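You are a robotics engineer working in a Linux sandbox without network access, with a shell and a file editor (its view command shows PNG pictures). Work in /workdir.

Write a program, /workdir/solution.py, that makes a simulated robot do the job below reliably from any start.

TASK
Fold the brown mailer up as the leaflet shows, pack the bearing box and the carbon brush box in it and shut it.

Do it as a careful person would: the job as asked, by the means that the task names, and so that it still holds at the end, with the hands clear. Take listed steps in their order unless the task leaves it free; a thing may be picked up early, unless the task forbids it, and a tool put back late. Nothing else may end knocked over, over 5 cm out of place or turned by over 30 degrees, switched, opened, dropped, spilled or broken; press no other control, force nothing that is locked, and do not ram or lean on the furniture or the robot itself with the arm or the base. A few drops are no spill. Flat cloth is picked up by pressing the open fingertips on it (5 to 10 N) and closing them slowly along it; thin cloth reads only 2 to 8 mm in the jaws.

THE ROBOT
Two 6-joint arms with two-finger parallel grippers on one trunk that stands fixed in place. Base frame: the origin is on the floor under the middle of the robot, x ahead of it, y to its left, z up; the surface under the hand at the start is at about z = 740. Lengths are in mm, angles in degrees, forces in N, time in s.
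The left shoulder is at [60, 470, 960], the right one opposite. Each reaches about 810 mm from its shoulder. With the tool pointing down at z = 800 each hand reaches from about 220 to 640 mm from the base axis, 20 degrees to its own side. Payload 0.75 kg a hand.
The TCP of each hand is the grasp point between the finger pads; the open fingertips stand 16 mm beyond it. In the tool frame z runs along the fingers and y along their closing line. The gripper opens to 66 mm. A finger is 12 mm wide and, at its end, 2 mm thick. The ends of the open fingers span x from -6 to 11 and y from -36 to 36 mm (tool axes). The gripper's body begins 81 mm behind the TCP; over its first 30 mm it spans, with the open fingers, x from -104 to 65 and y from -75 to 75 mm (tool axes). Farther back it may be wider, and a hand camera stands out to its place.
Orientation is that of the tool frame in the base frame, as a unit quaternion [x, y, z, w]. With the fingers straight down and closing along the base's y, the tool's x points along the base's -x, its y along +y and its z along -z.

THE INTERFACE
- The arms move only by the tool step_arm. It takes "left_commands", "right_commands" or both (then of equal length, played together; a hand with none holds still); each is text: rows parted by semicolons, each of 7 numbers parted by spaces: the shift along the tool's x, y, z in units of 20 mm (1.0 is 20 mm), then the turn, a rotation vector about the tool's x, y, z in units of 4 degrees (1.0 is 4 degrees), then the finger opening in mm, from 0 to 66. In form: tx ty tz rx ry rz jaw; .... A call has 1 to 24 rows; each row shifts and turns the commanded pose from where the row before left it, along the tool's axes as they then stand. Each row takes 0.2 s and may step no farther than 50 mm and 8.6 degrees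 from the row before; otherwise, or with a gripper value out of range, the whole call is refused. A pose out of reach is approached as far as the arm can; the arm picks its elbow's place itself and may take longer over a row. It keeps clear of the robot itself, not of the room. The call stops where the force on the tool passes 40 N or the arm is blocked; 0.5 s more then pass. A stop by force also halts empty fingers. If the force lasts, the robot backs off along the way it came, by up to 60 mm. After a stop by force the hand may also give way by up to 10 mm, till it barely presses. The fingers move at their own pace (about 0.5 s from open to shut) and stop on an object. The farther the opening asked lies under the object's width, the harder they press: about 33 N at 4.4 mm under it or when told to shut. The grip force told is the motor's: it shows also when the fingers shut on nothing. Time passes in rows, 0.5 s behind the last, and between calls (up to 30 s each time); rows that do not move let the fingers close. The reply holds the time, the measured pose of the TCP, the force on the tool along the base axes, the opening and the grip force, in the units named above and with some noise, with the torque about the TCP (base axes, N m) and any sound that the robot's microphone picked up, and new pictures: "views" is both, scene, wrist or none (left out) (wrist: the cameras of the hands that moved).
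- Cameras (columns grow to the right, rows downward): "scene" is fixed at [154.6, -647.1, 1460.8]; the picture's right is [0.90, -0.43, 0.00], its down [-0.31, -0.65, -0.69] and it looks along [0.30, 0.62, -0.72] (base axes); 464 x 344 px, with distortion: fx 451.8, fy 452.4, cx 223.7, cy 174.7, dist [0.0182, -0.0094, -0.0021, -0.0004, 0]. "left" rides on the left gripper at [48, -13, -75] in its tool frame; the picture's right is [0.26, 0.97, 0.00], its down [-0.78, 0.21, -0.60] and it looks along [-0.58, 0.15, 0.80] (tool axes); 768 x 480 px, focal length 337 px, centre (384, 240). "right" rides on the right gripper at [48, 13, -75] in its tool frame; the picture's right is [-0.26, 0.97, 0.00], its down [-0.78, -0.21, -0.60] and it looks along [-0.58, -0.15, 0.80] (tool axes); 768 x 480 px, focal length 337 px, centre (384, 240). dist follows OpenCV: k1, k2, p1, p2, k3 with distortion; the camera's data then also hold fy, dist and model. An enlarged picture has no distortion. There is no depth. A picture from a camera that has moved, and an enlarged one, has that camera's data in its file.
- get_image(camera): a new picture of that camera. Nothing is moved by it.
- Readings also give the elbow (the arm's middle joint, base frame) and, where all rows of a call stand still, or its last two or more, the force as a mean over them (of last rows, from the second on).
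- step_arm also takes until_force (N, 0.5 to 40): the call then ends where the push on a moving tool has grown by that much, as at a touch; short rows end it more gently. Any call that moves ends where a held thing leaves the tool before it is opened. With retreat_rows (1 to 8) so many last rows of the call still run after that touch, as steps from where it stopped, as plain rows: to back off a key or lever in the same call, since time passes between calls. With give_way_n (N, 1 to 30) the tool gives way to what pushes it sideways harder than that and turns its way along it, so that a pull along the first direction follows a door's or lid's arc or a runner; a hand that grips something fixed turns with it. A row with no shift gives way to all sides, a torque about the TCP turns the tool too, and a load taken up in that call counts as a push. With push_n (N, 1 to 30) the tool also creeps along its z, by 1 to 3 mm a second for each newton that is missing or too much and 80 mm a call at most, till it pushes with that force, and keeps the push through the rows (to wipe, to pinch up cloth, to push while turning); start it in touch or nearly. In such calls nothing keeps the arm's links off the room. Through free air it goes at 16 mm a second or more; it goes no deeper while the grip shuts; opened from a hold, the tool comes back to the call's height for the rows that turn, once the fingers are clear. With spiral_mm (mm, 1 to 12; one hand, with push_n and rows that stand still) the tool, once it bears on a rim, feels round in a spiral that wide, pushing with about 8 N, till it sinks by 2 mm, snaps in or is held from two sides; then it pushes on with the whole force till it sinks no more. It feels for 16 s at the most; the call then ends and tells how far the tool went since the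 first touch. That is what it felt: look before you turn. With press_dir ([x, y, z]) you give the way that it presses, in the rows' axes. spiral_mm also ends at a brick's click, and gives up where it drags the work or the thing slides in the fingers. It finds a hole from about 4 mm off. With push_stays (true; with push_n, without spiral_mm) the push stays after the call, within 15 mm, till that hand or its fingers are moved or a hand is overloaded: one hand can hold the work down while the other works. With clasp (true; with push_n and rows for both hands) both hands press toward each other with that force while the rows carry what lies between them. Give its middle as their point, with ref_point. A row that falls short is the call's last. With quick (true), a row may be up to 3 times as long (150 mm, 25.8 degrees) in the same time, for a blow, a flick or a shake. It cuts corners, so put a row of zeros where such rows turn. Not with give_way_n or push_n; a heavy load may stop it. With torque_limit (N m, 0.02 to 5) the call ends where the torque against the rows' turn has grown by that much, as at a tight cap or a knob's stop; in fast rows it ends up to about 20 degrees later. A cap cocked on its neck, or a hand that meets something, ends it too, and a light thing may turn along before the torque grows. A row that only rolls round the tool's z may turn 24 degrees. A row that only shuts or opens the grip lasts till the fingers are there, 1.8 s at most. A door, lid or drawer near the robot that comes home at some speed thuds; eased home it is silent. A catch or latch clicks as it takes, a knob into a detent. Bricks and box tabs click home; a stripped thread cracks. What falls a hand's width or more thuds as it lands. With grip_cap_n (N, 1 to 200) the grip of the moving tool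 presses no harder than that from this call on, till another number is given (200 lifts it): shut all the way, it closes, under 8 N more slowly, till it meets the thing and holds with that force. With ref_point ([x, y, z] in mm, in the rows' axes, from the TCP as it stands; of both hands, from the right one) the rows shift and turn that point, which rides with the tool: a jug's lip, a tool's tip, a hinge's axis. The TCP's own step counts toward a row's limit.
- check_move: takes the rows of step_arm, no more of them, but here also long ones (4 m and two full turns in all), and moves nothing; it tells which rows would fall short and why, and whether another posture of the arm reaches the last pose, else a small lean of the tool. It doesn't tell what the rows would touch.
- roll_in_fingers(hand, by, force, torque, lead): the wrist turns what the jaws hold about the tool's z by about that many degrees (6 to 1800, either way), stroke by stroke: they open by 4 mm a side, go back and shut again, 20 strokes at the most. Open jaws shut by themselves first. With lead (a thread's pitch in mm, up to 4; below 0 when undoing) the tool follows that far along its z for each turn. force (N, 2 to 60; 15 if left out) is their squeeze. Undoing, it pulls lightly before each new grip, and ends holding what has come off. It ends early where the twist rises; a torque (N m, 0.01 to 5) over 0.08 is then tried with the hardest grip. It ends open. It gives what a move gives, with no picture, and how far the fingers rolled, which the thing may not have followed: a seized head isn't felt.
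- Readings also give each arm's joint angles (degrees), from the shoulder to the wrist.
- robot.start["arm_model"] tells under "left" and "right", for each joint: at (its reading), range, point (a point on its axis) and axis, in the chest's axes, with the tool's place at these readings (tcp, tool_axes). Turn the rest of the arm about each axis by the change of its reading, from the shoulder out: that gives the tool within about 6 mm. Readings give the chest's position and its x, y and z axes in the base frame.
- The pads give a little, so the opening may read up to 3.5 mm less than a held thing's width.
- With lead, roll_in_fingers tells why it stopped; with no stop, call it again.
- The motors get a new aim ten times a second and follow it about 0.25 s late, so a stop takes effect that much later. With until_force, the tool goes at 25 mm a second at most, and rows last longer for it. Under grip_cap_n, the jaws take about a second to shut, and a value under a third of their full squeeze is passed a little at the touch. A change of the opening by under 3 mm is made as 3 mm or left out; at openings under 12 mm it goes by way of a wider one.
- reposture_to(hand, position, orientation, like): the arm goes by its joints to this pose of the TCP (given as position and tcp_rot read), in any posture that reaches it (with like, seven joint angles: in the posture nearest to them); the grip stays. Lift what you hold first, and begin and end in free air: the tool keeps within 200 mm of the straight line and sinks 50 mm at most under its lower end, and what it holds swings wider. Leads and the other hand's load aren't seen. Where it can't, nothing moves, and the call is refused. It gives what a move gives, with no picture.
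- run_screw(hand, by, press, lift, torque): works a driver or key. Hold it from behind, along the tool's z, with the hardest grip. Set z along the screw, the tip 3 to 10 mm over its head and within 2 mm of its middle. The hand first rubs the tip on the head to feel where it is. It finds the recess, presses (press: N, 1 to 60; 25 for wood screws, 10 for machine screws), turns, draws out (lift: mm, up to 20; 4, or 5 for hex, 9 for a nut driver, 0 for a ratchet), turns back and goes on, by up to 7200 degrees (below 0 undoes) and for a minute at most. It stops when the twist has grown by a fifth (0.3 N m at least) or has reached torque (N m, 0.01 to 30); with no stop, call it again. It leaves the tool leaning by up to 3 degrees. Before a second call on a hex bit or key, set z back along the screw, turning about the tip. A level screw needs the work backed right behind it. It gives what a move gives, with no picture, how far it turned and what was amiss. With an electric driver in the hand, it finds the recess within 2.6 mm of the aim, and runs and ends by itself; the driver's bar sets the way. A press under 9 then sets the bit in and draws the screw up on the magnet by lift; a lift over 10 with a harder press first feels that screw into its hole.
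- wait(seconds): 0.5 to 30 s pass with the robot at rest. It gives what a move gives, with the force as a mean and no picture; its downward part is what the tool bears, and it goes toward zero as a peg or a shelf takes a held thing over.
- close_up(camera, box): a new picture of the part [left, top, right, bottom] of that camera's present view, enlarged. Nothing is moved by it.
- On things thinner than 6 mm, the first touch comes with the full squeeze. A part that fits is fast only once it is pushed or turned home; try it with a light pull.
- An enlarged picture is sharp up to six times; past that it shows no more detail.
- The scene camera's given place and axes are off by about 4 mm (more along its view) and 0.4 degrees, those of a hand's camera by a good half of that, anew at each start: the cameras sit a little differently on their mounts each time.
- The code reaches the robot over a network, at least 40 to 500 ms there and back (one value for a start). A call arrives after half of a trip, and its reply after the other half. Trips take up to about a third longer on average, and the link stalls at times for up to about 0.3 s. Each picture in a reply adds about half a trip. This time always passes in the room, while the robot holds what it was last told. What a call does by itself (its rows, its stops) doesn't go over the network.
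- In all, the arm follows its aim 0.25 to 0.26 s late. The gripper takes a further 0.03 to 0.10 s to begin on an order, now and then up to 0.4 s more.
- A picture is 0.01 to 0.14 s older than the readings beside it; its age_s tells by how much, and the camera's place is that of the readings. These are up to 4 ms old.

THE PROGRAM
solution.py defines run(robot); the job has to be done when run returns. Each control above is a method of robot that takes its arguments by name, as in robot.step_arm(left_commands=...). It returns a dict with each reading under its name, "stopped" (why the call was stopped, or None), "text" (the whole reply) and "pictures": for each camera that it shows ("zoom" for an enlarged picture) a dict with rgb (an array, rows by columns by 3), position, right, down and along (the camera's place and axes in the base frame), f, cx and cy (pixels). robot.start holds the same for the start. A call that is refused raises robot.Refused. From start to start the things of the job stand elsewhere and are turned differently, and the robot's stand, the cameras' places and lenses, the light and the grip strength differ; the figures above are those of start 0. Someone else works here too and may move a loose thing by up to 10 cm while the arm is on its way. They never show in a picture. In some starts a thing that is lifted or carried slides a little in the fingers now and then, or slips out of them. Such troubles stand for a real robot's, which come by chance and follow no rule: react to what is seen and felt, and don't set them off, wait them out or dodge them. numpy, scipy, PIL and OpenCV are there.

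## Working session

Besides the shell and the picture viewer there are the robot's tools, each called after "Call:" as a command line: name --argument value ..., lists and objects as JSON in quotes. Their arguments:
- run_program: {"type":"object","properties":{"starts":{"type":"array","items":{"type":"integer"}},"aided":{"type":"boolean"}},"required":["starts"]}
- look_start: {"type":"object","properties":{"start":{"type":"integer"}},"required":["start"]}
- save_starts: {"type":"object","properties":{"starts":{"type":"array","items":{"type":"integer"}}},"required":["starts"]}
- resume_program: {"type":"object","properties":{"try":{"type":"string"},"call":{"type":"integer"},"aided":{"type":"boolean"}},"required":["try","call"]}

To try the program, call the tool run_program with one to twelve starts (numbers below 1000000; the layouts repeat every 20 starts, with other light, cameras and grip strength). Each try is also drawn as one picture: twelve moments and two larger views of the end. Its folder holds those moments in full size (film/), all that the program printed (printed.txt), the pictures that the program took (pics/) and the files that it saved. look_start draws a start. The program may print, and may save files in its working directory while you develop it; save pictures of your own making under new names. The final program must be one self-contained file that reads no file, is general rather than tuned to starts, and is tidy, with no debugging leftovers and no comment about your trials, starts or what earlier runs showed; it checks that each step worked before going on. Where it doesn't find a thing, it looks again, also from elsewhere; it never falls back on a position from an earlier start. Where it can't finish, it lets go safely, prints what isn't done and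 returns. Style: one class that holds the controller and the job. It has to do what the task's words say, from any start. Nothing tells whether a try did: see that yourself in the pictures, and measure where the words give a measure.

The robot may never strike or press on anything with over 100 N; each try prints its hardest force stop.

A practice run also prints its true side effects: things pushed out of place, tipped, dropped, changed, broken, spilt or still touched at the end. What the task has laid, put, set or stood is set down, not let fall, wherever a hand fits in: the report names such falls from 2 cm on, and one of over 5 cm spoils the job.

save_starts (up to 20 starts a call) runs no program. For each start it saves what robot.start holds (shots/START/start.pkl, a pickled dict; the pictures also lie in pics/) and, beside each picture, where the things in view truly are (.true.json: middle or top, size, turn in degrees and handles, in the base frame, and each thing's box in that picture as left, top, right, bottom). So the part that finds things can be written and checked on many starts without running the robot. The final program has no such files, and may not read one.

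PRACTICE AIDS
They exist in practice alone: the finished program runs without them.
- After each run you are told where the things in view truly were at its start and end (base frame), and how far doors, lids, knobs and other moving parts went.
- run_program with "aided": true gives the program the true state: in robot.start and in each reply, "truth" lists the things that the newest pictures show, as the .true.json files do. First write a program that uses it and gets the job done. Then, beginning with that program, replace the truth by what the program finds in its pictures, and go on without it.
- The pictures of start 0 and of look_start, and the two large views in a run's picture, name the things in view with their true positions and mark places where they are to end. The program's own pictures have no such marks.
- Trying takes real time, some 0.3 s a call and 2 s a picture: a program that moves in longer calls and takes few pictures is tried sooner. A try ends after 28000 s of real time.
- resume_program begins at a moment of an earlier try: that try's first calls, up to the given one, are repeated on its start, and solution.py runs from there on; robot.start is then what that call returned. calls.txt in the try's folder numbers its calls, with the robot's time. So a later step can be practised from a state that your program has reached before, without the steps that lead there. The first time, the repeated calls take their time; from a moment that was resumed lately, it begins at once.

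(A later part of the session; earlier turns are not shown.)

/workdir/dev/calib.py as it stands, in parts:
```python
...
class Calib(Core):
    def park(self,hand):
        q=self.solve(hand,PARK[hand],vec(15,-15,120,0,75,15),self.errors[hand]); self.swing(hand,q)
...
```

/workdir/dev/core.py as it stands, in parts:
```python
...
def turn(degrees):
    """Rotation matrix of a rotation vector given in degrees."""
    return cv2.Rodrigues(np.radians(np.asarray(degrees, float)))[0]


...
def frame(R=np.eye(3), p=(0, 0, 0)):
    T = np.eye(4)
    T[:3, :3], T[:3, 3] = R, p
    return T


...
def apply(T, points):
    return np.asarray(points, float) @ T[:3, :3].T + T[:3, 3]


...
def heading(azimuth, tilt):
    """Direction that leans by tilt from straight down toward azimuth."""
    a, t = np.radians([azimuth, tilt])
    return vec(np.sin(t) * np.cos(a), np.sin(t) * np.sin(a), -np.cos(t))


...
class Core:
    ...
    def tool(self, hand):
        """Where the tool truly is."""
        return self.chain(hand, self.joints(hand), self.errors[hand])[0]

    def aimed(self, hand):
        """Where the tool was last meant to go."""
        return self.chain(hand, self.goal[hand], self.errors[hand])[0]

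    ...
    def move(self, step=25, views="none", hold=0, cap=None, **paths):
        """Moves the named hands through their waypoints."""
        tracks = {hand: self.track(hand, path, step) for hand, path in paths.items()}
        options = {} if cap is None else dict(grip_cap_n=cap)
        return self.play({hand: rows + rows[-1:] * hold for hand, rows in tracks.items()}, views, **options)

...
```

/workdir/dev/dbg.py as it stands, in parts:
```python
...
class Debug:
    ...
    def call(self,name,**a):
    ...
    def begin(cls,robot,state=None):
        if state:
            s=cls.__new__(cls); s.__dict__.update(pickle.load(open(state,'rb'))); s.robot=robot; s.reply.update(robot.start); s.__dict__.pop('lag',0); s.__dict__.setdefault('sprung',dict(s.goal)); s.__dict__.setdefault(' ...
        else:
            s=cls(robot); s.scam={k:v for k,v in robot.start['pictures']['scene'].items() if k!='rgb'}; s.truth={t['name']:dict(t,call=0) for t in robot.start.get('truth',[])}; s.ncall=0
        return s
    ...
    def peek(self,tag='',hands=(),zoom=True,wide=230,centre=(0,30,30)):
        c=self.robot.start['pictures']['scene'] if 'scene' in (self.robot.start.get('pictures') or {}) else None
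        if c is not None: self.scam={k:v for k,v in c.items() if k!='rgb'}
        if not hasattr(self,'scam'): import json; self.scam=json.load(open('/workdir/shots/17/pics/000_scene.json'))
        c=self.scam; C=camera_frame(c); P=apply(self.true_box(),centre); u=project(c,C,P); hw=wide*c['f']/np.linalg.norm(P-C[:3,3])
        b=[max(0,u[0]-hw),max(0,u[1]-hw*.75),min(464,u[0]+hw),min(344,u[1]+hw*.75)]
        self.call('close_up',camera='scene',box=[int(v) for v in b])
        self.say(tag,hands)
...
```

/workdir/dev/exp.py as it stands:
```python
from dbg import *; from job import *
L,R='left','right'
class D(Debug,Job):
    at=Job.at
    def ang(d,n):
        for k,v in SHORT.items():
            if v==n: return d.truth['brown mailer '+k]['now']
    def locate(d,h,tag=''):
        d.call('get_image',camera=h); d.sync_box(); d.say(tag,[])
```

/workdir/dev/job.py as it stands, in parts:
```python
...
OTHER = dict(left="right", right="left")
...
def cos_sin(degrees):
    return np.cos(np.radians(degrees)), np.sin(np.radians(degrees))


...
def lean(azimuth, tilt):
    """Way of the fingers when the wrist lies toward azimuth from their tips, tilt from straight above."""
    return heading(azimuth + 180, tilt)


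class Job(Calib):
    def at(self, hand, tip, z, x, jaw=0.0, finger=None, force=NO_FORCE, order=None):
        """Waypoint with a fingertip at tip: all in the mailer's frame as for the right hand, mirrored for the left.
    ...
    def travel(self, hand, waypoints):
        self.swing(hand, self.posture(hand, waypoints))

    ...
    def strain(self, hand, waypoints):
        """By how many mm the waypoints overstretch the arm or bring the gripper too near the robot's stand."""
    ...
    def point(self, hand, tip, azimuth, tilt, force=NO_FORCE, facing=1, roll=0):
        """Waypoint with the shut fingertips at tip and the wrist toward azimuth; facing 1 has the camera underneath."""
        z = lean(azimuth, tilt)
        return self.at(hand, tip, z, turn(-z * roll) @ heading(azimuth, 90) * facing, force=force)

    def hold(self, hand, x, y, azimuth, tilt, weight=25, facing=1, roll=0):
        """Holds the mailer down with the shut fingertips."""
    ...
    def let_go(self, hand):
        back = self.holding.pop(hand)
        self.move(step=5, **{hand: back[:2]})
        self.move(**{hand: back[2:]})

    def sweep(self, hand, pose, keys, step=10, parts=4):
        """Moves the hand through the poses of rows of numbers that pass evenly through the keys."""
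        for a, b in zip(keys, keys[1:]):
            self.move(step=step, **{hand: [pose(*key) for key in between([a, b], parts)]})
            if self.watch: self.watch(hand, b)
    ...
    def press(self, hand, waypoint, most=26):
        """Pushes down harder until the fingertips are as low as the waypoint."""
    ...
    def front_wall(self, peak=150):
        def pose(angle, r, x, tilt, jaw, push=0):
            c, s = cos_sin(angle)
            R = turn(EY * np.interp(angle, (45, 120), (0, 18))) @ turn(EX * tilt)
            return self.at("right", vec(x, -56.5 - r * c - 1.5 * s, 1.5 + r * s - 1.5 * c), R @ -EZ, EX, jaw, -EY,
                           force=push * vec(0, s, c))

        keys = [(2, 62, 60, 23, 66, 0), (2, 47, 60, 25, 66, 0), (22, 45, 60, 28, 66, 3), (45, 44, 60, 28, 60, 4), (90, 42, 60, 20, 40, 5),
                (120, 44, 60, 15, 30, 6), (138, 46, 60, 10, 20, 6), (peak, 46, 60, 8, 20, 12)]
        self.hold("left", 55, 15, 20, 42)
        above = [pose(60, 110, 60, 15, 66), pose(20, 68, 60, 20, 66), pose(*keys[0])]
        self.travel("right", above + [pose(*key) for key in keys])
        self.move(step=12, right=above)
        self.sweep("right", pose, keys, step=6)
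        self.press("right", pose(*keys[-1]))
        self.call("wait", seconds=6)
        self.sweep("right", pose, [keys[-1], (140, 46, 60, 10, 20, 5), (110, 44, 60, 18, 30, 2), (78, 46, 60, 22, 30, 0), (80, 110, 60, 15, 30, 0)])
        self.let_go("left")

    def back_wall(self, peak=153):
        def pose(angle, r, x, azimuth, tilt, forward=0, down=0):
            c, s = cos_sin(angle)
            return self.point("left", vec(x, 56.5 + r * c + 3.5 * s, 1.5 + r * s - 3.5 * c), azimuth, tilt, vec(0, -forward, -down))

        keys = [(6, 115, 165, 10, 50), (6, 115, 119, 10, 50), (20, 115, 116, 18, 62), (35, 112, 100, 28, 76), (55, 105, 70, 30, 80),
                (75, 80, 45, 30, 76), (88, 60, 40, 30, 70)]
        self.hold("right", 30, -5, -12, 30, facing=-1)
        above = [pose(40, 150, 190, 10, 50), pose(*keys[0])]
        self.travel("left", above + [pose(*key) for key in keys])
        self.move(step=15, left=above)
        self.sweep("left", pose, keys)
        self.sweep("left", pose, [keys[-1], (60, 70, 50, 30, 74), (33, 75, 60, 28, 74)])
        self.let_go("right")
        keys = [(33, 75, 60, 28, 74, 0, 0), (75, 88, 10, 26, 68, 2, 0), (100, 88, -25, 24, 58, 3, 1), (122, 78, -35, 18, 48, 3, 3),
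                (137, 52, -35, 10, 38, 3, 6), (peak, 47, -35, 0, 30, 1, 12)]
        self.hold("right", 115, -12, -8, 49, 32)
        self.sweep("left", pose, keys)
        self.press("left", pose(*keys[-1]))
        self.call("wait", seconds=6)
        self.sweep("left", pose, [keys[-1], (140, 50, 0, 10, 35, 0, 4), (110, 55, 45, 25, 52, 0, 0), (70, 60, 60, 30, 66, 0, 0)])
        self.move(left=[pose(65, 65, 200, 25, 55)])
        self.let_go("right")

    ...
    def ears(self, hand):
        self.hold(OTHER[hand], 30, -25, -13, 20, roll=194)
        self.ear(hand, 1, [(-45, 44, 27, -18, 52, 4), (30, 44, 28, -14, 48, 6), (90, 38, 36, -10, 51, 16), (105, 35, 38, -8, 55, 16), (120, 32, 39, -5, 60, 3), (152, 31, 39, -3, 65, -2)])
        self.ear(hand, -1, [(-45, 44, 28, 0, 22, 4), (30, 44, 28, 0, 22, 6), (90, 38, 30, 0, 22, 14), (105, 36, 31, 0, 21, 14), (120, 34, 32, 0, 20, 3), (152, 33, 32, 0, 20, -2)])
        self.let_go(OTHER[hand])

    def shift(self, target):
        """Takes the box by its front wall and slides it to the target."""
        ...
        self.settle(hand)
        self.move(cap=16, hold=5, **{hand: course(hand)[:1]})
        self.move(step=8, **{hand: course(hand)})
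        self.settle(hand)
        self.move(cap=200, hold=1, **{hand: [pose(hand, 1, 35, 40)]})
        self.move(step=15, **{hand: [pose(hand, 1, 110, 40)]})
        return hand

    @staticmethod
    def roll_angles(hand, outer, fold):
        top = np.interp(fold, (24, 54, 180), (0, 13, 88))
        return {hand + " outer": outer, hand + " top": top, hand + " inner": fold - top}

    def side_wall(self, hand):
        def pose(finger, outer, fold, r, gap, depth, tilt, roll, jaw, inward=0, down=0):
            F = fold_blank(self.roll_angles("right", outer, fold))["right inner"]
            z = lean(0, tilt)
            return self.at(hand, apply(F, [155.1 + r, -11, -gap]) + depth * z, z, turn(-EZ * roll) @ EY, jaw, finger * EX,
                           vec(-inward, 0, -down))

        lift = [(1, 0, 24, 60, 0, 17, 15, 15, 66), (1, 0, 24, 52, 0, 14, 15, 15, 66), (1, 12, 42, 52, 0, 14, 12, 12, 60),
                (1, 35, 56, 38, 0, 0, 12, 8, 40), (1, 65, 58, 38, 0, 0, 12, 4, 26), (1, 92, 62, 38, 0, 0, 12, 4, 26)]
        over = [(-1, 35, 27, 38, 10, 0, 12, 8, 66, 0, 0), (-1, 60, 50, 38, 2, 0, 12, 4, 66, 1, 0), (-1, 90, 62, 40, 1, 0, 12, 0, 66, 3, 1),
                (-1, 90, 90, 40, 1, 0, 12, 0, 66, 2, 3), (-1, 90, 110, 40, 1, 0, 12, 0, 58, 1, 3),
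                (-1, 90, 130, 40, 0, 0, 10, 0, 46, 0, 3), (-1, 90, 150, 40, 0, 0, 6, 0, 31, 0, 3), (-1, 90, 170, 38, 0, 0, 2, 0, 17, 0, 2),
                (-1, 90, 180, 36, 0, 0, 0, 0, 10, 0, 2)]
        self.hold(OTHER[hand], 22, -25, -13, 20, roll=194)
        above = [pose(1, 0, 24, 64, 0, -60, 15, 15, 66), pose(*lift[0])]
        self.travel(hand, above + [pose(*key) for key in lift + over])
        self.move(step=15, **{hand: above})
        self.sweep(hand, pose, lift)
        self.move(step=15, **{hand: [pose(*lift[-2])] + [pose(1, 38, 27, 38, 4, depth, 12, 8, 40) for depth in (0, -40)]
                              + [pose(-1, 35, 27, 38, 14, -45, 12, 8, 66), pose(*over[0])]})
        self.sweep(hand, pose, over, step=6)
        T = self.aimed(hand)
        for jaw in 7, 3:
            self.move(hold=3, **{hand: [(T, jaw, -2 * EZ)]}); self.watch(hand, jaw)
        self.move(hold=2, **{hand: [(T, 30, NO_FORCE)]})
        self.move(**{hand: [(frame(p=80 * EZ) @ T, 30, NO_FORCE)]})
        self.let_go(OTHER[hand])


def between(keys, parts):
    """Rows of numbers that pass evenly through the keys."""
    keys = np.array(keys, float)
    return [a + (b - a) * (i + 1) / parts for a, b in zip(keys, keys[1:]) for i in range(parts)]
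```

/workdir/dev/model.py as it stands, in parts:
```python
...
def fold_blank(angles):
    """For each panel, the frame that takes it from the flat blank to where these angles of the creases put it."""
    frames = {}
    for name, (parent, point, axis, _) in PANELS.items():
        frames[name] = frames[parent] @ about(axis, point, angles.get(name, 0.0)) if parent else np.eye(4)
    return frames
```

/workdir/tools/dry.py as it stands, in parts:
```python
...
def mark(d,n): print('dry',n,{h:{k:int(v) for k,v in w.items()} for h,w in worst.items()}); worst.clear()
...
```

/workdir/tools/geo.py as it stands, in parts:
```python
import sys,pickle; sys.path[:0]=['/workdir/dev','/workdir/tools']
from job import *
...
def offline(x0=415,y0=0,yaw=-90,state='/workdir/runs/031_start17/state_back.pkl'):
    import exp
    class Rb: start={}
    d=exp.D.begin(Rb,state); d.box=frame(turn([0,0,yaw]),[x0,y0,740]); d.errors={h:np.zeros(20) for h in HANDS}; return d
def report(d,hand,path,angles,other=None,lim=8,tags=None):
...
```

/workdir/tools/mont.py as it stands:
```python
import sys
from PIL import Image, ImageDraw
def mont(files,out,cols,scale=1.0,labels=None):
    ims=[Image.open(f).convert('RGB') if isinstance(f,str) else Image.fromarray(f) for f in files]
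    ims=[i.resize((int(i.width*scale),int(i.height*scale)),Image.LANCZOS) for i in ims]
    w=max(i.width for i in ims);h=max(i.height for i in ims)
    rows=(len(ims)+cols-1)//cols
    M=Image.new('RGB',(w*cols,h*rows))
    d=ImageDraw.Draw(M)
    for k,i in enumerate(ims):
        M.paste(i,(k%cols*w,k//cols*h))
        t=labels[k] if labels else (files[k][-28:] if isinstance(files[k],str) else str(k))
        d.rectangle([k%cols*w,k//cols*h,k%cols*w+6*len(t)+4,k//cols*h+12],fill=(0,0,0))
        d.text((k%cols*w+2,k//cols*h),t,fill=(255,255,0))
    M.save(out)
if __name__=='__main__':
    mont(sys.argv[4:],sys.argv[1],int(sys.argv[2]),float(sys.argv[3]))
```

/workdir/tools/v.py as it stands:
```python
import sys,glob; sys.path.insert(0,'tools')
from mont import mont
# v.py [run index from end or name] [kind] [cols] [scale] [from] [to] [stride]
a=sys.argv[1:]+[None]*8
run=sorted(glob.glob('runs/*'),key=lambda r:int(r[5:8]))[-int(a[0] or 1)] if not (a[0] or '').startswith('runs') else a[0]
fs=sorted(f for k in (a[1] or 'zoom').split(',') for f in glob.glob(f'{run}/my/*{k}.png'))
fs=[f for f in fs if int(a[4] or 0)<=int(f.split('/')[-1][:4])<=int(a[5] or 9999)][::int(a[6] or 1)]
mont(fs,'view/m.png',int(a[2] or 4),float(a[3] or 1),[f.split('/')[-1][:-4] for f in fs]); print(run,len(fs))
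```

Call:
resume_program --try "054_start17" --call 239 --aided true

```text
start 17: the program ran to its end; ended at 620 s after 131 calls; force stops 0; side effects: none; picture: runs/055_start17/film.png
truly, at the start (base frame, mm): brown mailer middle [345.0, 23.0, 741.0], turned -87.0 degrees; bearing box middle [443.0, 352.0, 749.0], turned 171.0 degrees; brown mailer inside top [349.0, 24.0, 743.0], turned -87.0 degrees; carbon brush box middle [431.0, -275.0, 748.0], turned 22.0 degrees; brown mailer right outer wall middle [352.0, -97.0, 741.0], turned to -0.0 degrees (shut 90.0, open 0.0); brown mailer right wall top middle [354.0, -128.0, 741.0], turned to 0.0 degrees (shut 90.0, open 0.0); brown mailer right inner wall middle [356.0, -159.0, 741.0], turned to 0.0 degrees (shut 90.0, open 0.0); brown mailer right front ear middle [269.0, -96.0, 741.0], turned to -0.0 degrees (shut 90.0, open 0.0); brown mailer right back ear middle [434.0, -86.0, 741.0], turned to 0.0 degrees (shut 90.0, open 0.0); brown mailer front wall middle [262.0, 19.0, 741.0], turned to 0.0 degrees (shut 90.0, open 0.0); brown mailer back wall middle [429.0, 28.0, 741.0], turned to -0.0 degrees (shut 90.0, open 0.0); brown mailer left inner wall middle [335.0, 205.0, 741.0], turned to 0.0 degrees (shut 90.0, open 0.0); brown mailer right lid wing middle [518.0, -69.0, 741.0], turned to 0.0 degrees (shut 90.0, open 0.0); brown mailer left wall top middle [337.0, 175.0, 741.0], turned to 0.0 degrees (shut 90.0, open 0.0); brown mailer left back ear middle [421.0, 143.0, 741.0], turned to 0.0 degrees (shut 90.0, open 0.0); brown mailer left outer wall middle [338.0, 144.0, 741.0], turned to -0.0 degrees (shut 90.0, open 0.0)
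truly, at the end (base frame, mm): brown mailer middle [372.0, 6.0, 741.0], turned -82.0 degrees; bearing box middle [443.0, 352.0, 749.0], turned 171.0 degrees; brown mailer inside top [376.0, 7.0, 743.0], turned -82.0 degrees; carbon brush box middle [431.0, -275.0, 748.0], turned 22.0 degrees; black plug middle [310.0, -368.0, 770.0], turned -90.0 degrees; green plug middle [348.0, -368.0, 770.0], turned -90.0 degrees; brown plug middle [386.0, -368.0, 770.0], turned -90.0 degrees; blue plug middle [424.0, -368.0, 770.0], turned -90.0 degrees; folded work shorts middle [412.0, 587.0, 764.0], turned -89.0 degrees; brown mailer left inner wall middle [348.0, 185.0, 753.0], turned to 23.3 degrees (shut 90.0, open 0.0); folded work shorts middle [403.0, 582.0, 748.0], turned -91.0 degrees; brown mailer right inner wall middle [396.0, -172.0, 752.0], turned to 22.0 degrees (shut 90.0, open 0.0); brown mailer left lid wing middle [428.0, 116.0, 852.0], turned to 15.6 degrees (shut 90.0, open 0.0); brown mailer left wall top middle [352.0, 157.0, 742.0], turned to 0.4 degrees (shut 90.0, open 0.0); brown mailer right wall top middle [392.0, -144.0, 742.0], turned to 0.9 degrees (shut 90.0, open 0.0); brown mailer left outer wall middle [356.0, 126.0, 742.0], turned to 0.1 degrees (shut 90.0, open 0.0)
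truly, parts that move: brown mailer right outer wall turns from 90 (shut) to 0 (open) degrees: -0 at the start, -0 to 10.7 on the way, 0.1 at the end; brown mailer right wall top turns from 90 (shut) to 0 (open) degrees: 0 at the start, 0 to 1.1 on the way, 0.9 at the end; brown mailer right inner wall turns from 90 (shut) to 0 (open) degrees: 0 at the start, 0 to 24 on the way, 22 at the end; brown mailer right front ear turns from 90 (shut) to 0 (open) degrees: -0 at the start, -45 to 156.7 on the way, 91.2 at the end; brown mailer right back ear turns from 90 (shut) to 0 (open) degrees: 0 at the start, -49.9 to 0 on the way, -35.9 at the end; brown mailer front wall turns from 90 (shut) to 0 (open) degrees: 0 at the start, 0 to 151 on the way, 83.7 at the end; brown mailer back wall turns from 90 (shut) to 0 (open) degrees: -0 at the start, -0 to 93.6 on the way, 80.3 at the end; brown mailer left inner wall turns from 90 (shut) to 0 (open) degrees: 0 at the start, 0 to 23.5 on the way, 23.3 at the end
265 122 lw20 L5 ri22 rw-4 box[410, 0, 742]-81  l:(35,14,67) F(4,3,-1) w0/16
267 137  box[410, 0, 741]-81  l:(37,20,44) F(-4,1,9) w0/16
269 153 L1 rw-7 box[410, 0, 741]-81  l:(36,22,36) F(-7,-1,17) w0/16
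271 -19 rw-11 box[410, 0, 741]-81  l:(36,20,34) F(6,4,16) w0/16
273 -26 L-2 rw-14 box[410, 1, 741]-81  l:(35,19,32) F(8,5,21) w0/17
276 140 F76 lw16 L1 box[410, 1, 741]-81  l:(-1,21,32) F(5,4,-1) w0/16
282 back lbe-31 rw-10 box[409, 1, 741]-81 
MARK back call 284
297 shift B92 F90 rbe-40 box[370, 2, 741]-86 
MARK shift call 298
309 105 B87 lbe107 box[369, 1, 741]-86  l:(-83,24,38) F(-3,-3,2) w52/0
312 152 lbe155 box[368, 1, 741]-86  l:(-64,44,38) F(-3,-3,2) w16/0
315 0 B89 lbe90 box[368, 0, 741]-86  l:(-62,17,39) F(3,3,-3) w64/0
322 105 F86 lfe109 box[368, 0, 741]-86  l:(-83,-21,31) F(-3,-3,1) w51/0
325 152 F92 lfe156 box[369, -1, 741]-86  l:(-62,-41,31) F(-4,-4,1) w17/1
328 0 lfe91 box[368, -1, 741]-86  l:(-61,-17,32) F(-3,-4,2) w64/0
332 ears F90 box[369, 0, 741]-86 
MARK earsleft call 334
345 105 B82 rbe-50 box[371, 5, 741]-83  r:(86,21,35) F(5,-6,3) w52/0
348 152 rbe-40 box[371, 5, 741]-83  r:(64,40,38) F(2,-3,3) w16/0
351 0 B80 rbe-36 box[372, 7, 741]-82  r:(63,16,38) F(-2,4,-3) w64/0
358 105 F87 rfe106 box[372, 7, 741]-82  r:(84,-21,29) F(6,-3,2) w52/0
361 152 F83 rfe156 box[372, 7, 741]-82  r:(64,-40,30) F(5,-2,1) w17/0
364 0 rfe91 box[372, 7, 741]-82  r:(62,-16,31) F(3,-4,0) w64/0
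368 ears  box[372, 6, 741]-82 
MARK earsright call 370
```

```bash
cd /workdir && for r in 045 051 052 053; do echo == $r; cat runs/${r}_start17/printed.txt | cut -c1-130; done; python tools/v.py 1 zoom 3 0.5 260 280 1
```

```text
== 045
217 (2, 47, 60, 25, 66, 0) B24 F32 lfe1 li24 lt1 L-2 ri24 rt1 box[394, 11, 741]-77  r:(59.2,-102.6,2.0) F(2,-2,1)
219 (22, 45, 60, 28, 66, 3) B24 F34 lfe1 li24 lt1 L-2 ri24 rt1 box[394, 11, 741]-77  r:(58.9,-96.5,20.4) F(-3,3,-4)
221 (45, 44, 60, 28, 60, 4) B24 F54 lfe1 li24 lw-1 lt1 L-2 ri24 rt1 box[394, 11, 741]-77  r:(59.3,-85.8,33.0) F(-1,1,-5)
223 (90, 42, 60, 20, 40, 5) B24 F92 lfe1 li24 L-2 ri24 rt1 box[394, 12, 741]-77  r:(60.0,-57.1,44.5) F(3,-8,1)
225 (120, 44, 60, 15, 30, 6) B24 F121 lfe1 li24 lt1 ri24 rt1 box[394, 12, 741]-77  r:(60.2,-36.4,39.6) F(2,-7,1)
227 (147, 46, 60, 10, 20, 8) B24 F143 lfe-16 li24 L-1 rfe-16 ri24 rt1 box[395, 12, 741]-76  r:(60.8,-21.0,30.2) F(7,-14,11)
229 (110, 44, 60, 18, 30, 2) B24 F110 lfe-5 li24 L-1 rfe-5 ri24 rt1 box[395, 12, 741]-76  r:(60.8,-41.9,43.5) F(-4,2,-3)
231 (70, 46, 60, 22, 30, 0) B24 F74 lfe-5 li24 L-1 rfe-5 ri24 rt1 box[395, 12, 741]-76  r:(59.9,-73.9,43.7) F(-5,3,-2)
233 (75, 110, 60, 15, 30, 0) B24 F74 lfe-5 li24 lw-1 L-1 rfe-5 rt1 box[395, 12, 741]-76  r:(60.4,-86.9,106.5) F(-0,1,-2)
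236 front B24 F74 lfe-5 li24 lw-1 L-1 rfe-5 rt1 box[394, 12, 742]-76 
MARK front call 238
247 (6, 115, 119, 10, 50) B24 F74 lw-1 L-1 rfe-5 ri24 rt1 box[394, 12, 741]-76  l:(-117.9,171.3,10.6) F(-2,-3,2)
249 (20, 115, 116, 18, 62) B27 F74 lw1 L-1 rfe-5 ri24 rt1 box[394, 12, 741]-76  l:(-116.0,166.5,37.6) F(-2,-4,2)
251 (35, 112, 100, 28, 76) B40 F74 lw4 L2 rfe-5 ri24 rt1 box[394, 11, 741]-77  l:(-100.6,151.8,62.8) F(-4,-4,2)
253 (55, 105, 70, 30, 80) B56 F74 lw8 L5 rfe-5 ri24 rt1 box[394, 11, 741]-77  l:(-71.0,121.1,85.2) F(3,6,-4)
255 (75, 80, 45, 30, 76) B73 F74 lw4 L6 rfe-5 ri24 rt1 box[394, 11, 741]-77  l:(-45.8,85.0,79.7) F(2,6,-3)
257 (88, 60, 40, 30, 70) B83 F74 lw2 L6 rfe-5 rt1 box[394, 11, 741]-77  l:(-40.3,67.2,64.7) F(3,5,-2)
259 (60, 70, 50, 30, 74) B66 F74 lw2 L4 rfe-5 ri24 rt1 box[394, 11, 741]-77  l:(-50.2,95.9,60.7) F(-2,-4,2)
261 (33, 75, 60, 28, 74) B50 F74 lw2 L2 rfe-5 ri24 rt1 box[394, 11, 741]-77  l:(-59.7,122.3,40.4) F(-2,-4,2)
269 (75, 75, 50, 30, 70, 2, 0) B70 F74 lw3 L3 rbe-2 rfe-5 ri24 ro2 rt1 box[385, 8, 745]-73 tilt2  l:(-48.9,76.8,72.0) F(1,6,-3)
271 (100, 72, 40, 30, 60, 4, 1) B93 lw1 L4 rbe-2 rfe-5 ri24 ro1 rt1 box[385, 8, 743]-73 tilt1  l:(-38.8,43.1,71.0) F(1,6,-3)
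273 (122, 66, 30, 22, 48, 4, 3) B116 F74 lw2 L2 rbe-1 rfe-5 ri24 rt1 box[383, 5, 742]-72  l:(-30.4,18.1,54.9) F(2,5,1)
275 (140, 52, 30, 10, 38, 4, 6) B135 F74 lbe-1 lw2 L1 rbe-1 rfe-5 ri24 rt1 box[383, 5, 741]-72  l:(-30.6,13.2,34.2) F(3,6,2)
277 (152, 48, 35, 0, 30, 2, 7) B137 F74 lbe-3 lw1 L1 rbe-3 rfe-5 ri24 rt1 box[383, 5, 741]-72  l:(-35.4,17.6,27.9) F(-3,1,7)
279 (160, 47, 35, 0, 30, 1, 7) B139 F74 lbe-6 lw1 L1 rbe-6 rfe-5 ri24 rt1 box[383, 5, 741]-72  l:(-34.6,18.5,25.4) F(-1,5,11)
281 (140, 50, 45, 10, 35, 0, 4) B127 lbe-1 lw2 L1 rbe-1 rfe-5 ri24 rt1 box[383, 5, 741]-72  l:(-47.2,21.1,31.7) F(3,3,-2)
283 (110, 55, 55, 25, 52, 0, 0) B93 lbe-1 lw2 L2 rbe-1 rfe-5 ri24 rt1 box[383, 5, 742]-72  l:(-54.3,42.1,55.4) F(-2,-3,2)
285 (70, 60, 60, 30, 66, 0, 0) B77 F74 lbe-1 lw2 L1 rbe-1 rfe-5 ri24 rt1 box[383, 5, 742]-72  l:(-58.8,81.2,57.9) F(-2,-4,1)
289 back lbe-1 li24 lw2 L1 rbe-1 rfe-5 ri24 rt1 box[383, 5, 741]-72 
292 end lbe-1 li24 lw2 rfe-5 ri24 box[383, 5, 741]-72 
MARK back call 292
== 051
221 120 B24 F121 li24 ri24 box[394, 11, 741]-77  r:(60,-36,40) F(3,-8,1) w31/1
Traceback (most recent call last):
  File "solution.py", line 6, in run
    d.front_wall(); d.locate(R,'front'); d.park(R); d.park(L); d.mark('front')
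    ~~~~~~~~~~~~^^
  File "/workdir/dev/job.py", line 223, in front_wall
    self.sweep("right", pose, keys, step=6)
    ~~~~~~~~~~^^^^^^^^^^^^^^^^^^^^^^^^^^^^^
  File "/workdir/dev/job.py", line 153, in sweep
    self.move(step=step, **{hand: [pose(*key) for key in between([a, b], parts)]})
    ~~~~~~~~~^^^^^^^^^^^^^^^^^^^^^^^^^^^^^^^^^^^^^^^^^^^^^^^^^^^^^^^^^^^^^^^^^^^^^
  File "/workdir/dev/core.py", line 312, in move
    return self.play({hand: rows + rows[-1:] * hold for hand, rows in tracks.items()}, views, **options)
           ~~~~~~~~~^^^^^^^^^^^^^^^^^^^^^^^^^^^^^^^^^^^^^^^^^^^^^^^^^^^^^^^^^^^^^^^^^^^^^^^^^^^^^^^^^^^^
  File "/workdir/dev/core.py", line 305, in play
    raise kind("the move was stopped: " + str(reply["stopped"] or "out of reach"))
core.Failed: the move was stopped: stopped in row 4 (left hand): the force on the tool passed its limit at 40 N (the readings are 
== 052
221 120 B24 F122 li24 ri24 box[394, 12, 741]-77  r:(60,-36,40) F(2,-8,2) w30/2
223 145 F143 lfe-16 rfe-16 box[395, 12, 741]-76  r:(62,-20,31) F(7,-13,12) w22/3
225 168 F160 lfe-75 rfe-75 box[395, 13, 741]-76  r:(62,-13,20) F(3,-8,15) w20/1
227 -19 lfe-79 rfe-79 box[395, 13, 741]-76  r:(62,-12,18) F(-1,-3,28) w20/0
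229 -25  box[395, 13, 741]-76  r:(62,-13,18) F(-1,-1,31) w19/0
231 -26  box[395, 13, 741]-76  r:(62,-13,18) F(-4,1,29) w19/0
233 140 F144 lfe-44 rfe-44 box[395, 13, 741]-76  r:(63,-20,30) F(-4,4,0) w20/1
235 110 F110 box[395, 13, 741]-76  r:(61,-42,42) F(-3,4,-2) w31/0
240 front F94 box[395, 13, 741]-76 
MARK front call 242
267 122 B115 lw3 L3 box[383, 7, 741]-72  l:(-30,18,55) F(2,5,0) w0/16
269 140 B135 box[383, 7, 741]-72  l:(-25,14,34) F(-4,1,5) w0/16
271 152 B138 lbe-5 rbe-5 box[383, 7, 741]-72  l:(-26,19,26) F(-5,3,8) w0/16
273 163 B141 lbe-9 rbe-9 box[383, 7, 741]-72  l:(-26,19,24) F(-0,6,13) w0/16
275 -19 B143 lbe-14 rbe-14 box[383, 7, 741]-72  l:(-27,19,22) F(4,9,14) w0/16
277 -24 lbe-18 rbe-18 box[383, 7, 741]-72  l:(-27,18,22) F(9,9,17) w0/16
279 -26 B146 lbe-22 rbe-22 box[383, 7, 741]-72  l:(-27,17,21) F(9,10,19) w0/16
281 140 B126 lbe-8 L1 rbe-8 box[382, 7, 741]-71  l:(-46,21,31) F(3,2,-2) w0/16
283 110 B94 box[382, 7, 742]-71  l:(-54,42,55) F(-3,-3,1) w0/16
288 back  box[382, 7, 742]-71 
MARK back call 290
== 053
221 at 100 0 B24 F99 li24 ri24 box[396, 12, 741]-75  r:(61,-49,46) F(2,-7,0) w30/2
223   rest F50 box[396, 12, 741]-75 
226 at 100 10 F103 box[397, 13, 741]-75  r:(61,-44,46) F(0,-5,1) w30/2
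228   rest F60 box[397, 13, 741]-75 
231 at 100 30 F104 box[397, 14, 741]-74  r:(60,-41,47) F(1,-3,2) w31/1
233   rest F61 box[397, 14, 741]-74 
235 at 135 0 F131 box[397, 14, 741]-74  r:(60,-24,36) F(1,-5,5) w29/0
237   rest F69 box[397, 14, 741]-74 
240 at 135 5 F134 box[397, 14, 741]-74  r:(61,-23,35) F(-0,-4,3) w30/0
242   rest F78 box[397, 14, 741]-74 
245 at 135 10 F134 box[397, 14, 741]-74  r:(61,-22,35) F(0,-3,3) w32/1
247   rest F79 box[397, 14, 741]-74 
250 at 135 30 F134 box[397, 14, 741]-74  r:(62,-22,34) F(-1,-2,4) w31/1
252   rest F80 box[397, 14, 741]-74 
256 at 135 60 F136 lfe-2 rfe-2 box[397, 15, 741]-74  r:(62,-21,33) F(0,-2,5) w29/0
258   rest F81 box[397, 15, 741]-74 
260 later  box[397, 15, 741]-74 
runs/055_start17 6
```

View /workdir/view/m.png

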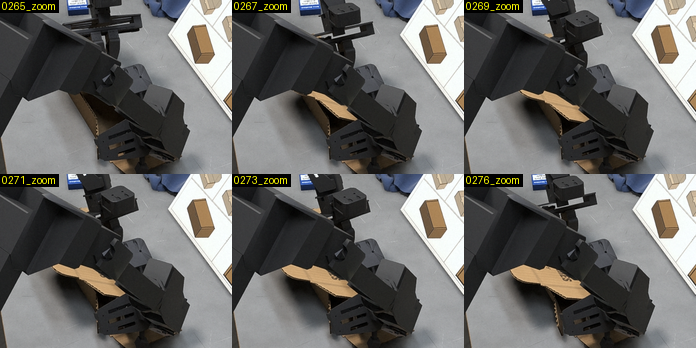

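```bash
cd /workdir
cat > /tmp/g1.py <<'E'
import sys; sys.path.insert(0,'/workdir/tools')
from geo import *
d=offline(395,12,-76)
def pose(angle, r, x, azimuth, tilt, forward=0, down=0):
    c, s = cos_sin(angle)
    return d.point("left", vec(x, 56.5 + r * c + 3.5 * s, 1.5 + r * s - 3.5 * c), azimuth, tilt, vec(0, -forward, -down))
keys=[(38,122,72,28,76),(55,108,66,30,80),(75,85,54,30,76),(100,68,42,30,62),(122,60,28,22,48),(137,52,18,10,38),(151,47,15,0,30)]
other=d.point('right',vec(115,-12,6),-8,49)
report(d,'left',[pose(*k) for k in keys],[{'back':max(50,k[0]),'front':90} for k in keys],other,12,[k[0] for k in keys])
def pose(angle, reach, height, azimuth, tilt, clear=1):
    c, n = cos_sin(angle)
    tip = vec(90, s * 56.5, height) + reach * vec(c, -s * n, 0) + 2 * vec(n, s * c, 0)
    return d.at(hand, tip, lean(azimuth, tilt), heading(azimuth, 90), np.clip(58 + clear - s * tip[1], 0, 66), -s * EY)
d=offline(368,5,-86)
for hand in HANDS:
  for s,k in (1,(-58,46,27,-18,52,4)),(-1,(-58,46,28,0,22,4)),(-1,(-58,46,28,0,32,4)):
    T=pose(*k)[0]
    path=[(frame(p=up * EZ) @ T @ frame(p=-back * EZ), 0, NO_FORCE) for back, up in ((60, 40),(30,20), (0, 0))]
    print(hand,s,k,'strain',round(d.strain(hand,path)))
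    report(d,hand,path,{'back':88,'front':90,hand+' back ear':-36,hand+' front ear':-36,hand+' inner':24},None,8)
E
python /tmp/g1.py
```

```text
38 q[  16   63   62   80   80 -124] R540 hands254 fing-lw:5
55 q[  18   60   70   83   82 -129] R521 hands229 tip-lid:-1 fing-lw:-1 fing-lid:-1 tip-lw:4
75 q[  22   54   80   84   76 -132] R497 hands202 fing-lid:-1 fing-lw:-1 tip-lid:-1 rail-lw:6
100 q[  28   47   86   76   63 -127] R482 hands174 rail-lw:-1 tip-lid:0 fing-lid:2 fing-lw:7 tip-back:7 fing-back:11
122 q[  35   41   91   69   45 -113] R468 hands149 rail-lw:-1 tip-lid:-0 tip-back:1 fing-lid:2 fing-back:6 fing-lw:10 rail-lid:11
137 q[ 42  40  93  56  31 -89] R466 hands112 tip-back:-1 rail-lw:-0 tip-lid:1 fing-lid:2 fing-back:3 rail-lid:9
151 q[ 46  40  90  33  27 -56] R475 hands81 tip-back:-1 tip-lid:3 fing-back:4 fing-lid:4
left 1 (-58, 46, 27, -18, 52, 4) strain -134
0 q[ 25  21 121 -82 -33  50] R358 
1 q[ 28  30 117 -73 -32  42] R376 
2 q[ 30  38 111 -66 -32  37] R395 fing-lbe:-1 tip-lbe:4 cam-li:7
left -1 (-58, 46, 28, 0, 22, 4) strain 9
0 q[ 53   6 122  21  35 -49] R332 
1 q[ 54  14 123  26  27 -54] R341 
2 q[ 55  23 122  34  20 -62] R351 rail-stand:-5 fing-lfe:1 tip-lfe:7
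left -1 (-58, 46, 28, 0, 32, 4) strain 10
0 q[ 48   4 131  46  27 -76] R298 
1 q[ 50  13 130  62  21 -92] R311 
2 q[  52   22  128   83   17 -112] R324 rail-stand:-9 fing-lfe:-0 tip-lfe:6
right 1 (-58, 46, 27, -18, 52, 4) strain -106
0 q[  24   27  110   84   39 -120] R403 
1 q[  27   34  106   90   37 -126] R418 
2 q[  29   42  101   96   35 -130] R434 fing-rbe:-1 tip-rbe:4 cam-ri:7
right -1 (-58, 46, 28, 0, 22, 4) strain -14
0 q[ 49   9 119  25  40 -63] R347 
1 q[ 50  16 119  30  32 -68] R355 
2 q[ 51  24 119  37  25 -75] R363 fing-rfe:1 tip-rfe:7
right -1 (-58, 46, 28, 0, 32, 4) strain -12
0 q[ 43   7 126  47  34 -87] R319 
1 q[ 45  15 126  57  28 -98] R330 
2 q[  47   24  124   70   24 -111] R341 fing-rfe:-0 tip-rfe:6
```

```bash
cd /workdir && python - <<'E'
s=open('dev/job.py').read()
a=s.index('        self.sweep("left", pose, [keys[-1], (60, 70, 50'); b=s.index('        self.call("wait", seconds=6)\n        self.sweep("left"')
s=s[:a]+'''        self.sweep("left", pose, [keys[-1], (60, 70, 50, 30, 74), (36, 85, 66, 28, 76), (36, 122, 72, 28, 76)])
        self.let_go("right")
        keys = [(36, 122, 72, 28, 76, 0, 0), (55, 110, 66, 30, 80, 0, 1), (75, 88, 56, 30, 76, 2, 2), (100, 70, 46, 30, 62, 3, 3),
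                (122, 60, 34, 22, 48, 3, 4), (137, 52, 26, 10, 38, 3, 6), (peak, 47, 24, 0, 30, 1, 12)]
        self.hold("right", 115, -12, -8, 49, 32)
        self.sweep("left", pose, keys)
        self.press("left", pose(*keys[-1]), 18)
'''+s[b:]
s=s.replace("def back_wall(self, peak=153)","def back_wall(self, peak=151)").replace("(140, 50, 0, 10, 35, 0, 4)","(140, 50, 35, 10, 35, 0, 4)")
s=s.replace("(-45, 44, 27, -18, 52, 4)","(-52, 46, 27, -18, 52, 4)").replace("(-45, 44, 28, 0, 22, 4)","(-50, 46, 28, 0, 20, 4)")
open('dev/job.py','w').write(s)
E
cat > solution.py <<'E'
import sys; sys.path.insert(0,'/workdir/dev')
from exp import *
def run(robot):
    d=D.begin(robot,'/workdir/runs/054_start17/state_front.pkl')
    d.watch=lambda h,k: d.peek(str(k if np.isscalar(k) else k[0]),[h]) if np.isscalar(k) or (len(k)>5 and k[0]>70) else 0
    d.back_wall(); d.locate(L,'back'); d.park(R); d.park(L); d.mark('back')
    goal=d.W@frame(turn([0,0,-87]),[376,5,740]); h=d.shift(goal); d.box=goal; d.locate(h,'shift'); d.park(h); d.mark('shift')
    d.watch=lambda h,k: d.peek(str(k if np.isscalar(k) else k[0]),[h]) if np.isscalar(k) else 0
    for h in HANDS:
        d.ears(h); d.locate(h,'ears'); d.park(R); d.park(L); d.mark('ears'+h)
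    d.watch=lambda h,k: d.peek(str(k if np.isscalar(k) else k[:3]),[h]) if np.isscalar(k) or k[2]>100 else 0
    d.side_wall(R); d.locate(R,'side'); d.park(R); d.park(L); d.mark('sideright')
E
python tools/dry.py
```

```text
dry back {'right': {'q5': 33, 'q6': 128, 'q4': 74, 'strain': -54, 'apart': 188}, 'left': {'q5': 25, 'q6': 137, 'q4': 81, 'strain': -6, 'apart': 89}}
dry shift {'left': {'q5': 48, 'q6': 30, 'q4': 3, 'strain': -42, 'apart': 273}}
dry earsleft {'right': {'q5': 29, 'q6': 131, 'q4': 14, 'strain': -69, 'apart': 47}, 'left': {'q5': 22, 'q6': 153, 'q4': 112, 'strain': -1, 'apart': 39}}
dry earsright {'left': {'q5': 27, 'q6': 138, 'q4': 10, 'strain': -62, 'apart': 47}, 'right': {'q5': 25, 'q6': 144, 'q4': 101, 'strain': -16, 'apart': 38}}
dry sideright {'left': {'q5': 28, 'q6': 139, 'q4': 9, 'strain': -62, 'apart': 31}, 'right': {'q5': 33, 'q6': 147, 'q4': 18, 'strain': -47, 'apart': 8}}
```

Call:
resume_program --try "054_start17" --call 239 --aided true

```text
start 17: the program ran to its end; ended at 681 s after 161 calls; force stops 0; side effects: none; picture: runs/056_start17/film.png
truly, at the start (base frame, mm): brown mailer middle [345.0, 23.0, 741.0], turned -87.0 degrees; bearing box middle [443.0, 352.0, 749.0], turned 171.0 degrees; brown mailer inside top [349.0, 24.0, 743.0], turned -87.0 degrees; carbon brush box middle [431.0, -275.0, 748.0], turned 22.0 degrees; brown mailer right outer wall middle [352.0, -97.0, 741.0], turned to -0.0 degrees (shut 90.0, open 0.0); brown mailer right wall top middle [354.0, -128.0, 741.0], turned to 0.0 degrees (shut 90.0, open 0.0); brown mailer right inner wall middle [356.0, -159.0, 741.0], turned to 0.0 degrees (shut 90.0, open 0.0); brown mailer right front ear middle [269.0, -96.0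, 741.0], turned to -0.0 degrees (shut 90.0, open 0.0); brown mailer right back ear middle [434.0, -86.0, 741.0], turned to 0.0 degrees (shut 90.0, open 0.0); brown mailer front wall middle [262.0, 19.0, 741.0], turned to 0.0 degrees (shut 90.0, open 0.0); brown mailer back wall middle [429.0, 28.0, 741.0], turned to -0.0 degrees (shut 90.0, open 0.0); brown mailer left inner wall middle [335.0, 205.0, 741.0], turned to 0.0 degrees (shut 90.0, open 0.0); brown mailer right lid wing middle [518.0, -69.0, 741.0], turned to 0.0 degrees (shut 90.0, open 0.0); brown mailer left wall top middle [337.0, 175.0, 741.0], turned to 0.0 degrees (shut 90.0, open 0.0); brown mailer left back ear middle [421.0, 143.0, 741.0], turned to 0.0 degrees (shut 90.0, open 0.0); brown mailer left outer wall middle [338.0, 144.0, 741.0], turned to -0.0 degrees (shut 90.0, open 0.0)
truly, at the end (base frame, mm): brown mailer middle [373.0, 10.0, 741.0], turned -86.0 degrees; bearing box middle [443.0, 352.0, 749.0], turned 171.0 degrees; brown mailer inside top [377.0, 11.0, 743.0], turned -86.0 degrees; carbon brush box middle [431.0, -275.0, 748.0], turned 22.0 degrees; black plug middle [310.0, -368.0, 770.0], turned -90.0 degrees; green plug middle [348.0, -368.0, 770.0], turned -90.0 degrees; brown plug middle [386.0, -368.0, 770.0], turned -90.0 degrees; blue plug middle [424.0, -368.0, 770.0], turned -90.0 degrees; folded work shorts middle [412.0, 587.0, 764.0], turned -89.0 degrees; brown mailer left inner wall middle [361.0, 190.0, 753.0], turned to 23.3 degrees (shut 90.0, open 0.0); folded work shorts middle [403.0, 582.0, 748.0], turned -91.0 degrees; brown mailer left lid wing middle [435.0, 116.0, 852.0], turned to 11.1 degrees (shut 90.0, open 0.0); brown mailer left wall top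 middle [363.0, 162.0, 742.0], turned to 0.4 degrees (shut 90.0, open 0.0); brown mailer right wall top middle [381.0, -117.0, 788.0], turned to 31.4 degrees (shut 90.0, open 0.0); brown mailer right inner wall middle [379.0, -92.0, 802.0], turned to 73.7 degrees (shut 90.0, open 0.0); brown mailer left outer wall middle [365.0, 131.0, 742.0], turned to 0.5 degrees (shut 90.0, open 0.0)
truly, parts that move: brown mailer right outer wall turns from 90 (shut) to 0 (open) degrees: -0 at the start, -0.1 to 90.5 on the way, 51.9 at the end; brown mailer right wall top turns from 90 (shut) to 0 (open) degrees: 0 at the start, 0 to 59.4 on the way, 31.4 at the end; brown mailer right inner wall turns from 90 (shut) to 0 (open) degrees: 0 at the start, 0 to 133.7 on the way, 73.7 at the end; brown mailer right front ear turns from 90 (shut) to 0 (open) degrees: -0 at the start, -22 to 157.2 on the way, 89.5 at the end; brown mailer right back ear turns from 90 (shut) to 0 (open) degrees: 0 at the start, -11.7 to 147.5 on the way, 84 at the end; brown mailer front wall turns from 90 (shut) to 0 (open) degrees: 0 at the start, 0 to 92.4 on the way, 90 at the end; brown mailer back wall turns from 90 (shut) to 0 (open) degrees: -0 at the start, -0 to 141.7 on the way, 81.8 at the end; brown mailer left inner wall turns from 90 (shut) to 0 (open) degrees: 0 at the start, 0 to 23.5 on the way, 23.3 at the end
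265 75 B71 lw4 L4 box[391, 7, 742]-74 tilt1  l:(-55,80,82) F(3,5,-2) w0/16
267 100 B95 lw1 box[391, 7, 741]-74  l:(-47,45,68) F(1,5,-1) w0/16
269 122 B112 lw14 L-1 ro2 box[391, 5, 745]-74 tilt2  l:(-41,32,54) F(-12,5,4) w0/16
271 137 B135 lw11 L1 ro-0 box[391, 5, 741]-74  l:(-28,19,36) F(-2,1,1) w0/16
273 151 B139 rbe-6 box[391, 4, 741]-74  l:(-26,23,28) F(-3,3,10) w0/16
276 140 B134 rbe-1 box[391, 4, 741]-74  l:(-37,22,33) F(4,3,-1) w0/16
278 110 B100 box[391, 4, 742]-74  l:(-44,42,55) F(-3,-3,2) w0/17
283 back  box[391, 4, 742]-74 
MARK back call 285
297 shift B80 box[378, 5, 741]-87 
MARK shift call 298
313 0 B88 lbe90 box[376, 4, 741]-87  l:(-61,19,41) F(2,4,-4) w64/0
324 0 B82 F92 lfe92 box[376, 3, 741]-87  l:(-61,-17,31) F(-3,-6,2) w64/2
328 ears F90 L-1 box[377, 4, 741]-87 
MARK earsleft call 330
346 0 B91 rbe84 box[375, 7, 741]-86  r:(63,16,37) F(-2,5,-4) w65/0
357 0 B82 F92 rfe91 box[375, 8, 741]-86  r:(62,-18,30) F(3,-5,1) w64/1
361 ears F90 box[376, 8, 741]-86 
MARK earsright call 363
381 (-1, 90, 110) rbe89 ri100 ro89 rt12 box[373, 11, 741]-86  r:(48,-13,49) F(3,-2,2) w58/0
383 (-1, 90, 130) ri124 box[373, 11, 741]-86  r:(56,-13,33) F(4,-2,3) w46/0
385 (-1, 90, 150) ri133 rt14 box[373, 11, 741]-86  r:(62,-13,25) F(2,-3,5) w32/1
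387 (-1, 90, 170) ri128 rt36 box[373, 11, 741]-86  r:(73,-13,21) F(-1,-2,2) w19/8
389 (-1, 90, 180) ri122 rt54 box[373, 11, 741]-86  r:(81,-14,19) F(-1,-1,1) w11/4
391 7 ri121 rt59 box[373, 11, 741]-86  r:(82,-14,18) F(-0,-1,0) w9/6
393 3  box[373, 11, 741]-86  r:(82,-14,18) F(-1,-3,4) w8/21
398 side rbe84 ri74 ro52 rt31 box[373, 10, 741]-86 
MARK sideright call 400
```

```bash
cd /workdir
python - <<'E'
s=open('dev/job.py').read()
a=s.index('    @staticmethod\n    def roll_angles'); b=s.index('def between(keys')
s=s[:a]+'''    def side_wall(self, hand):
        def pose(finger, outer, top, inner, r, gap, depth, tilt, roll, jaw, push=0):
            F = fold_blank({"right outer": outer, "right top": top, "right inner": inner})["right inner"]
            z = lean(0, tilt)
            return self.at(hand, apply(F, [155.1 + r, -11, -gap]) + depth * z, z, turn(-EZ * roll) @ EY, jaw, finger * EX, push * F[:3, 2])

        lift = [(1, 0, 0, 24, 60, 0, 17, 15, 15, 66), (1, 0, 0, 24, 52, 0, 14, 15, 15, 66), (1, 12, 8, 34, 52, 0, 14, 12, 12, 60),
                (1, 35, 14, 42, 38, 0, 0, 12, 8, 40), (1, 65, 14, 44, 38, 0, 0, 12, 4, 26), (1, 92, 14, 44, 38, 0, 0, 12, 4, 26)]
        over = [(-1, 35, 2, 25, 18, 12, 0, 12, 8, 66, 0), (-1, 60, 8, 34, 16, 2, 0, 12, 4, 66, 1), (-1, 90, 15, 42, 14, 1, 0, 12, 0, 66, 6),
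                (-1, 90, 45, 42, 14, 1, 0, 12, 0, 66, 8), (-1, 90, 75, 42, 14, 1, 0, 12, 0, 66, 8), (-1, 90, 90, 42, 16, 1, 0, 12, 0, 66, 7),
                (-1, 90, 90, 50, 36, 0, 0, 10, 0, 44, 4), (-1, 90, 80, 75, 38, 0, 0, 6, 0, 28, 4), (-1, 90, 75, 95, 38, 0, 0, 2, 0, 17, 2),
                (-1, 90, 90, 90, 36, 0, 0, 0, 0, 10, 0)]
        self.hold(OTHER[hand], 18, -25, -13, 20, roll=194)
        above = [pose(1, 0, 0, 24, 64, 0, -60, 15, 15, 66), pose(*lift[0])]
        self.travel(hand, above + [pose(*key) for key in lift + over])
        self.move(step=15, **{hand: above})
        self.sweep(hand, pose, lift)
        self.move(step=15, **{hand: [pose(*lift[-2])] + [pose(1, 38, 2, 25, 38, 4, depth, 12, 8, 40) for depth in (0, -40)]
                              + [pose(-1, 35, 2, 25, 38, 14, -45, 12, 8, 66), pose(-1, 35, 2, 25, 38, 14, 0, 12, 8, 66), pose(*over[0])]})
        self.sweep(hand, pose, over, step=6)
        T = self.aimed(hand)
        for jaw, down in (7, 2), (6, 10), (3, 16):
            self.move(hold=3, **{hand: [(T, jaw, -down * EZ)]}); self.watch(hand, jaw)
        self.move(hold=2, **{hand: [(self.tool(hand), 30, NO_FORCE)]})
        self.move(**{hand: [(frame(p=80 * EZ) @ T, 30, NO_FORCE)]})
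        self.let_go(OTHER[hand])


'''+s[b:]
open('dev/job.py','w').write(s)
E
cat > solution.py <<'E'
import sys; sys.path.insert(0,'/workdir/dev')
from exp import *
def run(robot):
    d=D.begin(robot,'/workdir/runs/056_start17/state_earsright.pkl')
    d.watch=lambda h,k: d.peek(str(k if np.isscalar(k) else k[1:5]),[h]) if np.isscalar(k) or k[0]<0 else 0
    d.side_wall(R); d.locate(R,'side'); d.park(R); d.park(L); d.mark('sideright')
E
python tools/dry.py
```

```text
dry sideright {'left': {'q5': 28, 'q6': 141, 'q4': 8, 'strain': -61, 'apart': 27}, 'right': {'q5': 34, 'q6': 148, 'q4': 17, 'strain': -45, 'apart': 5}}
```

```bash
cd /workdir && sed -i 's/self.hold(OTHER\[hand\], 18, -25/self.hold(OTHER[hand], 28, -25/' dev/job.py && python tools/dry.py
```

```text
dry sideright {'left': {'q5': 26, 'q6': 140, 'q4': 9, 'strain': -60, 'apart': 37}, 'right': {'q5': 34, 'q6': 148, 'q4': 17, 'strain': -45, 'apart': 14}}
```

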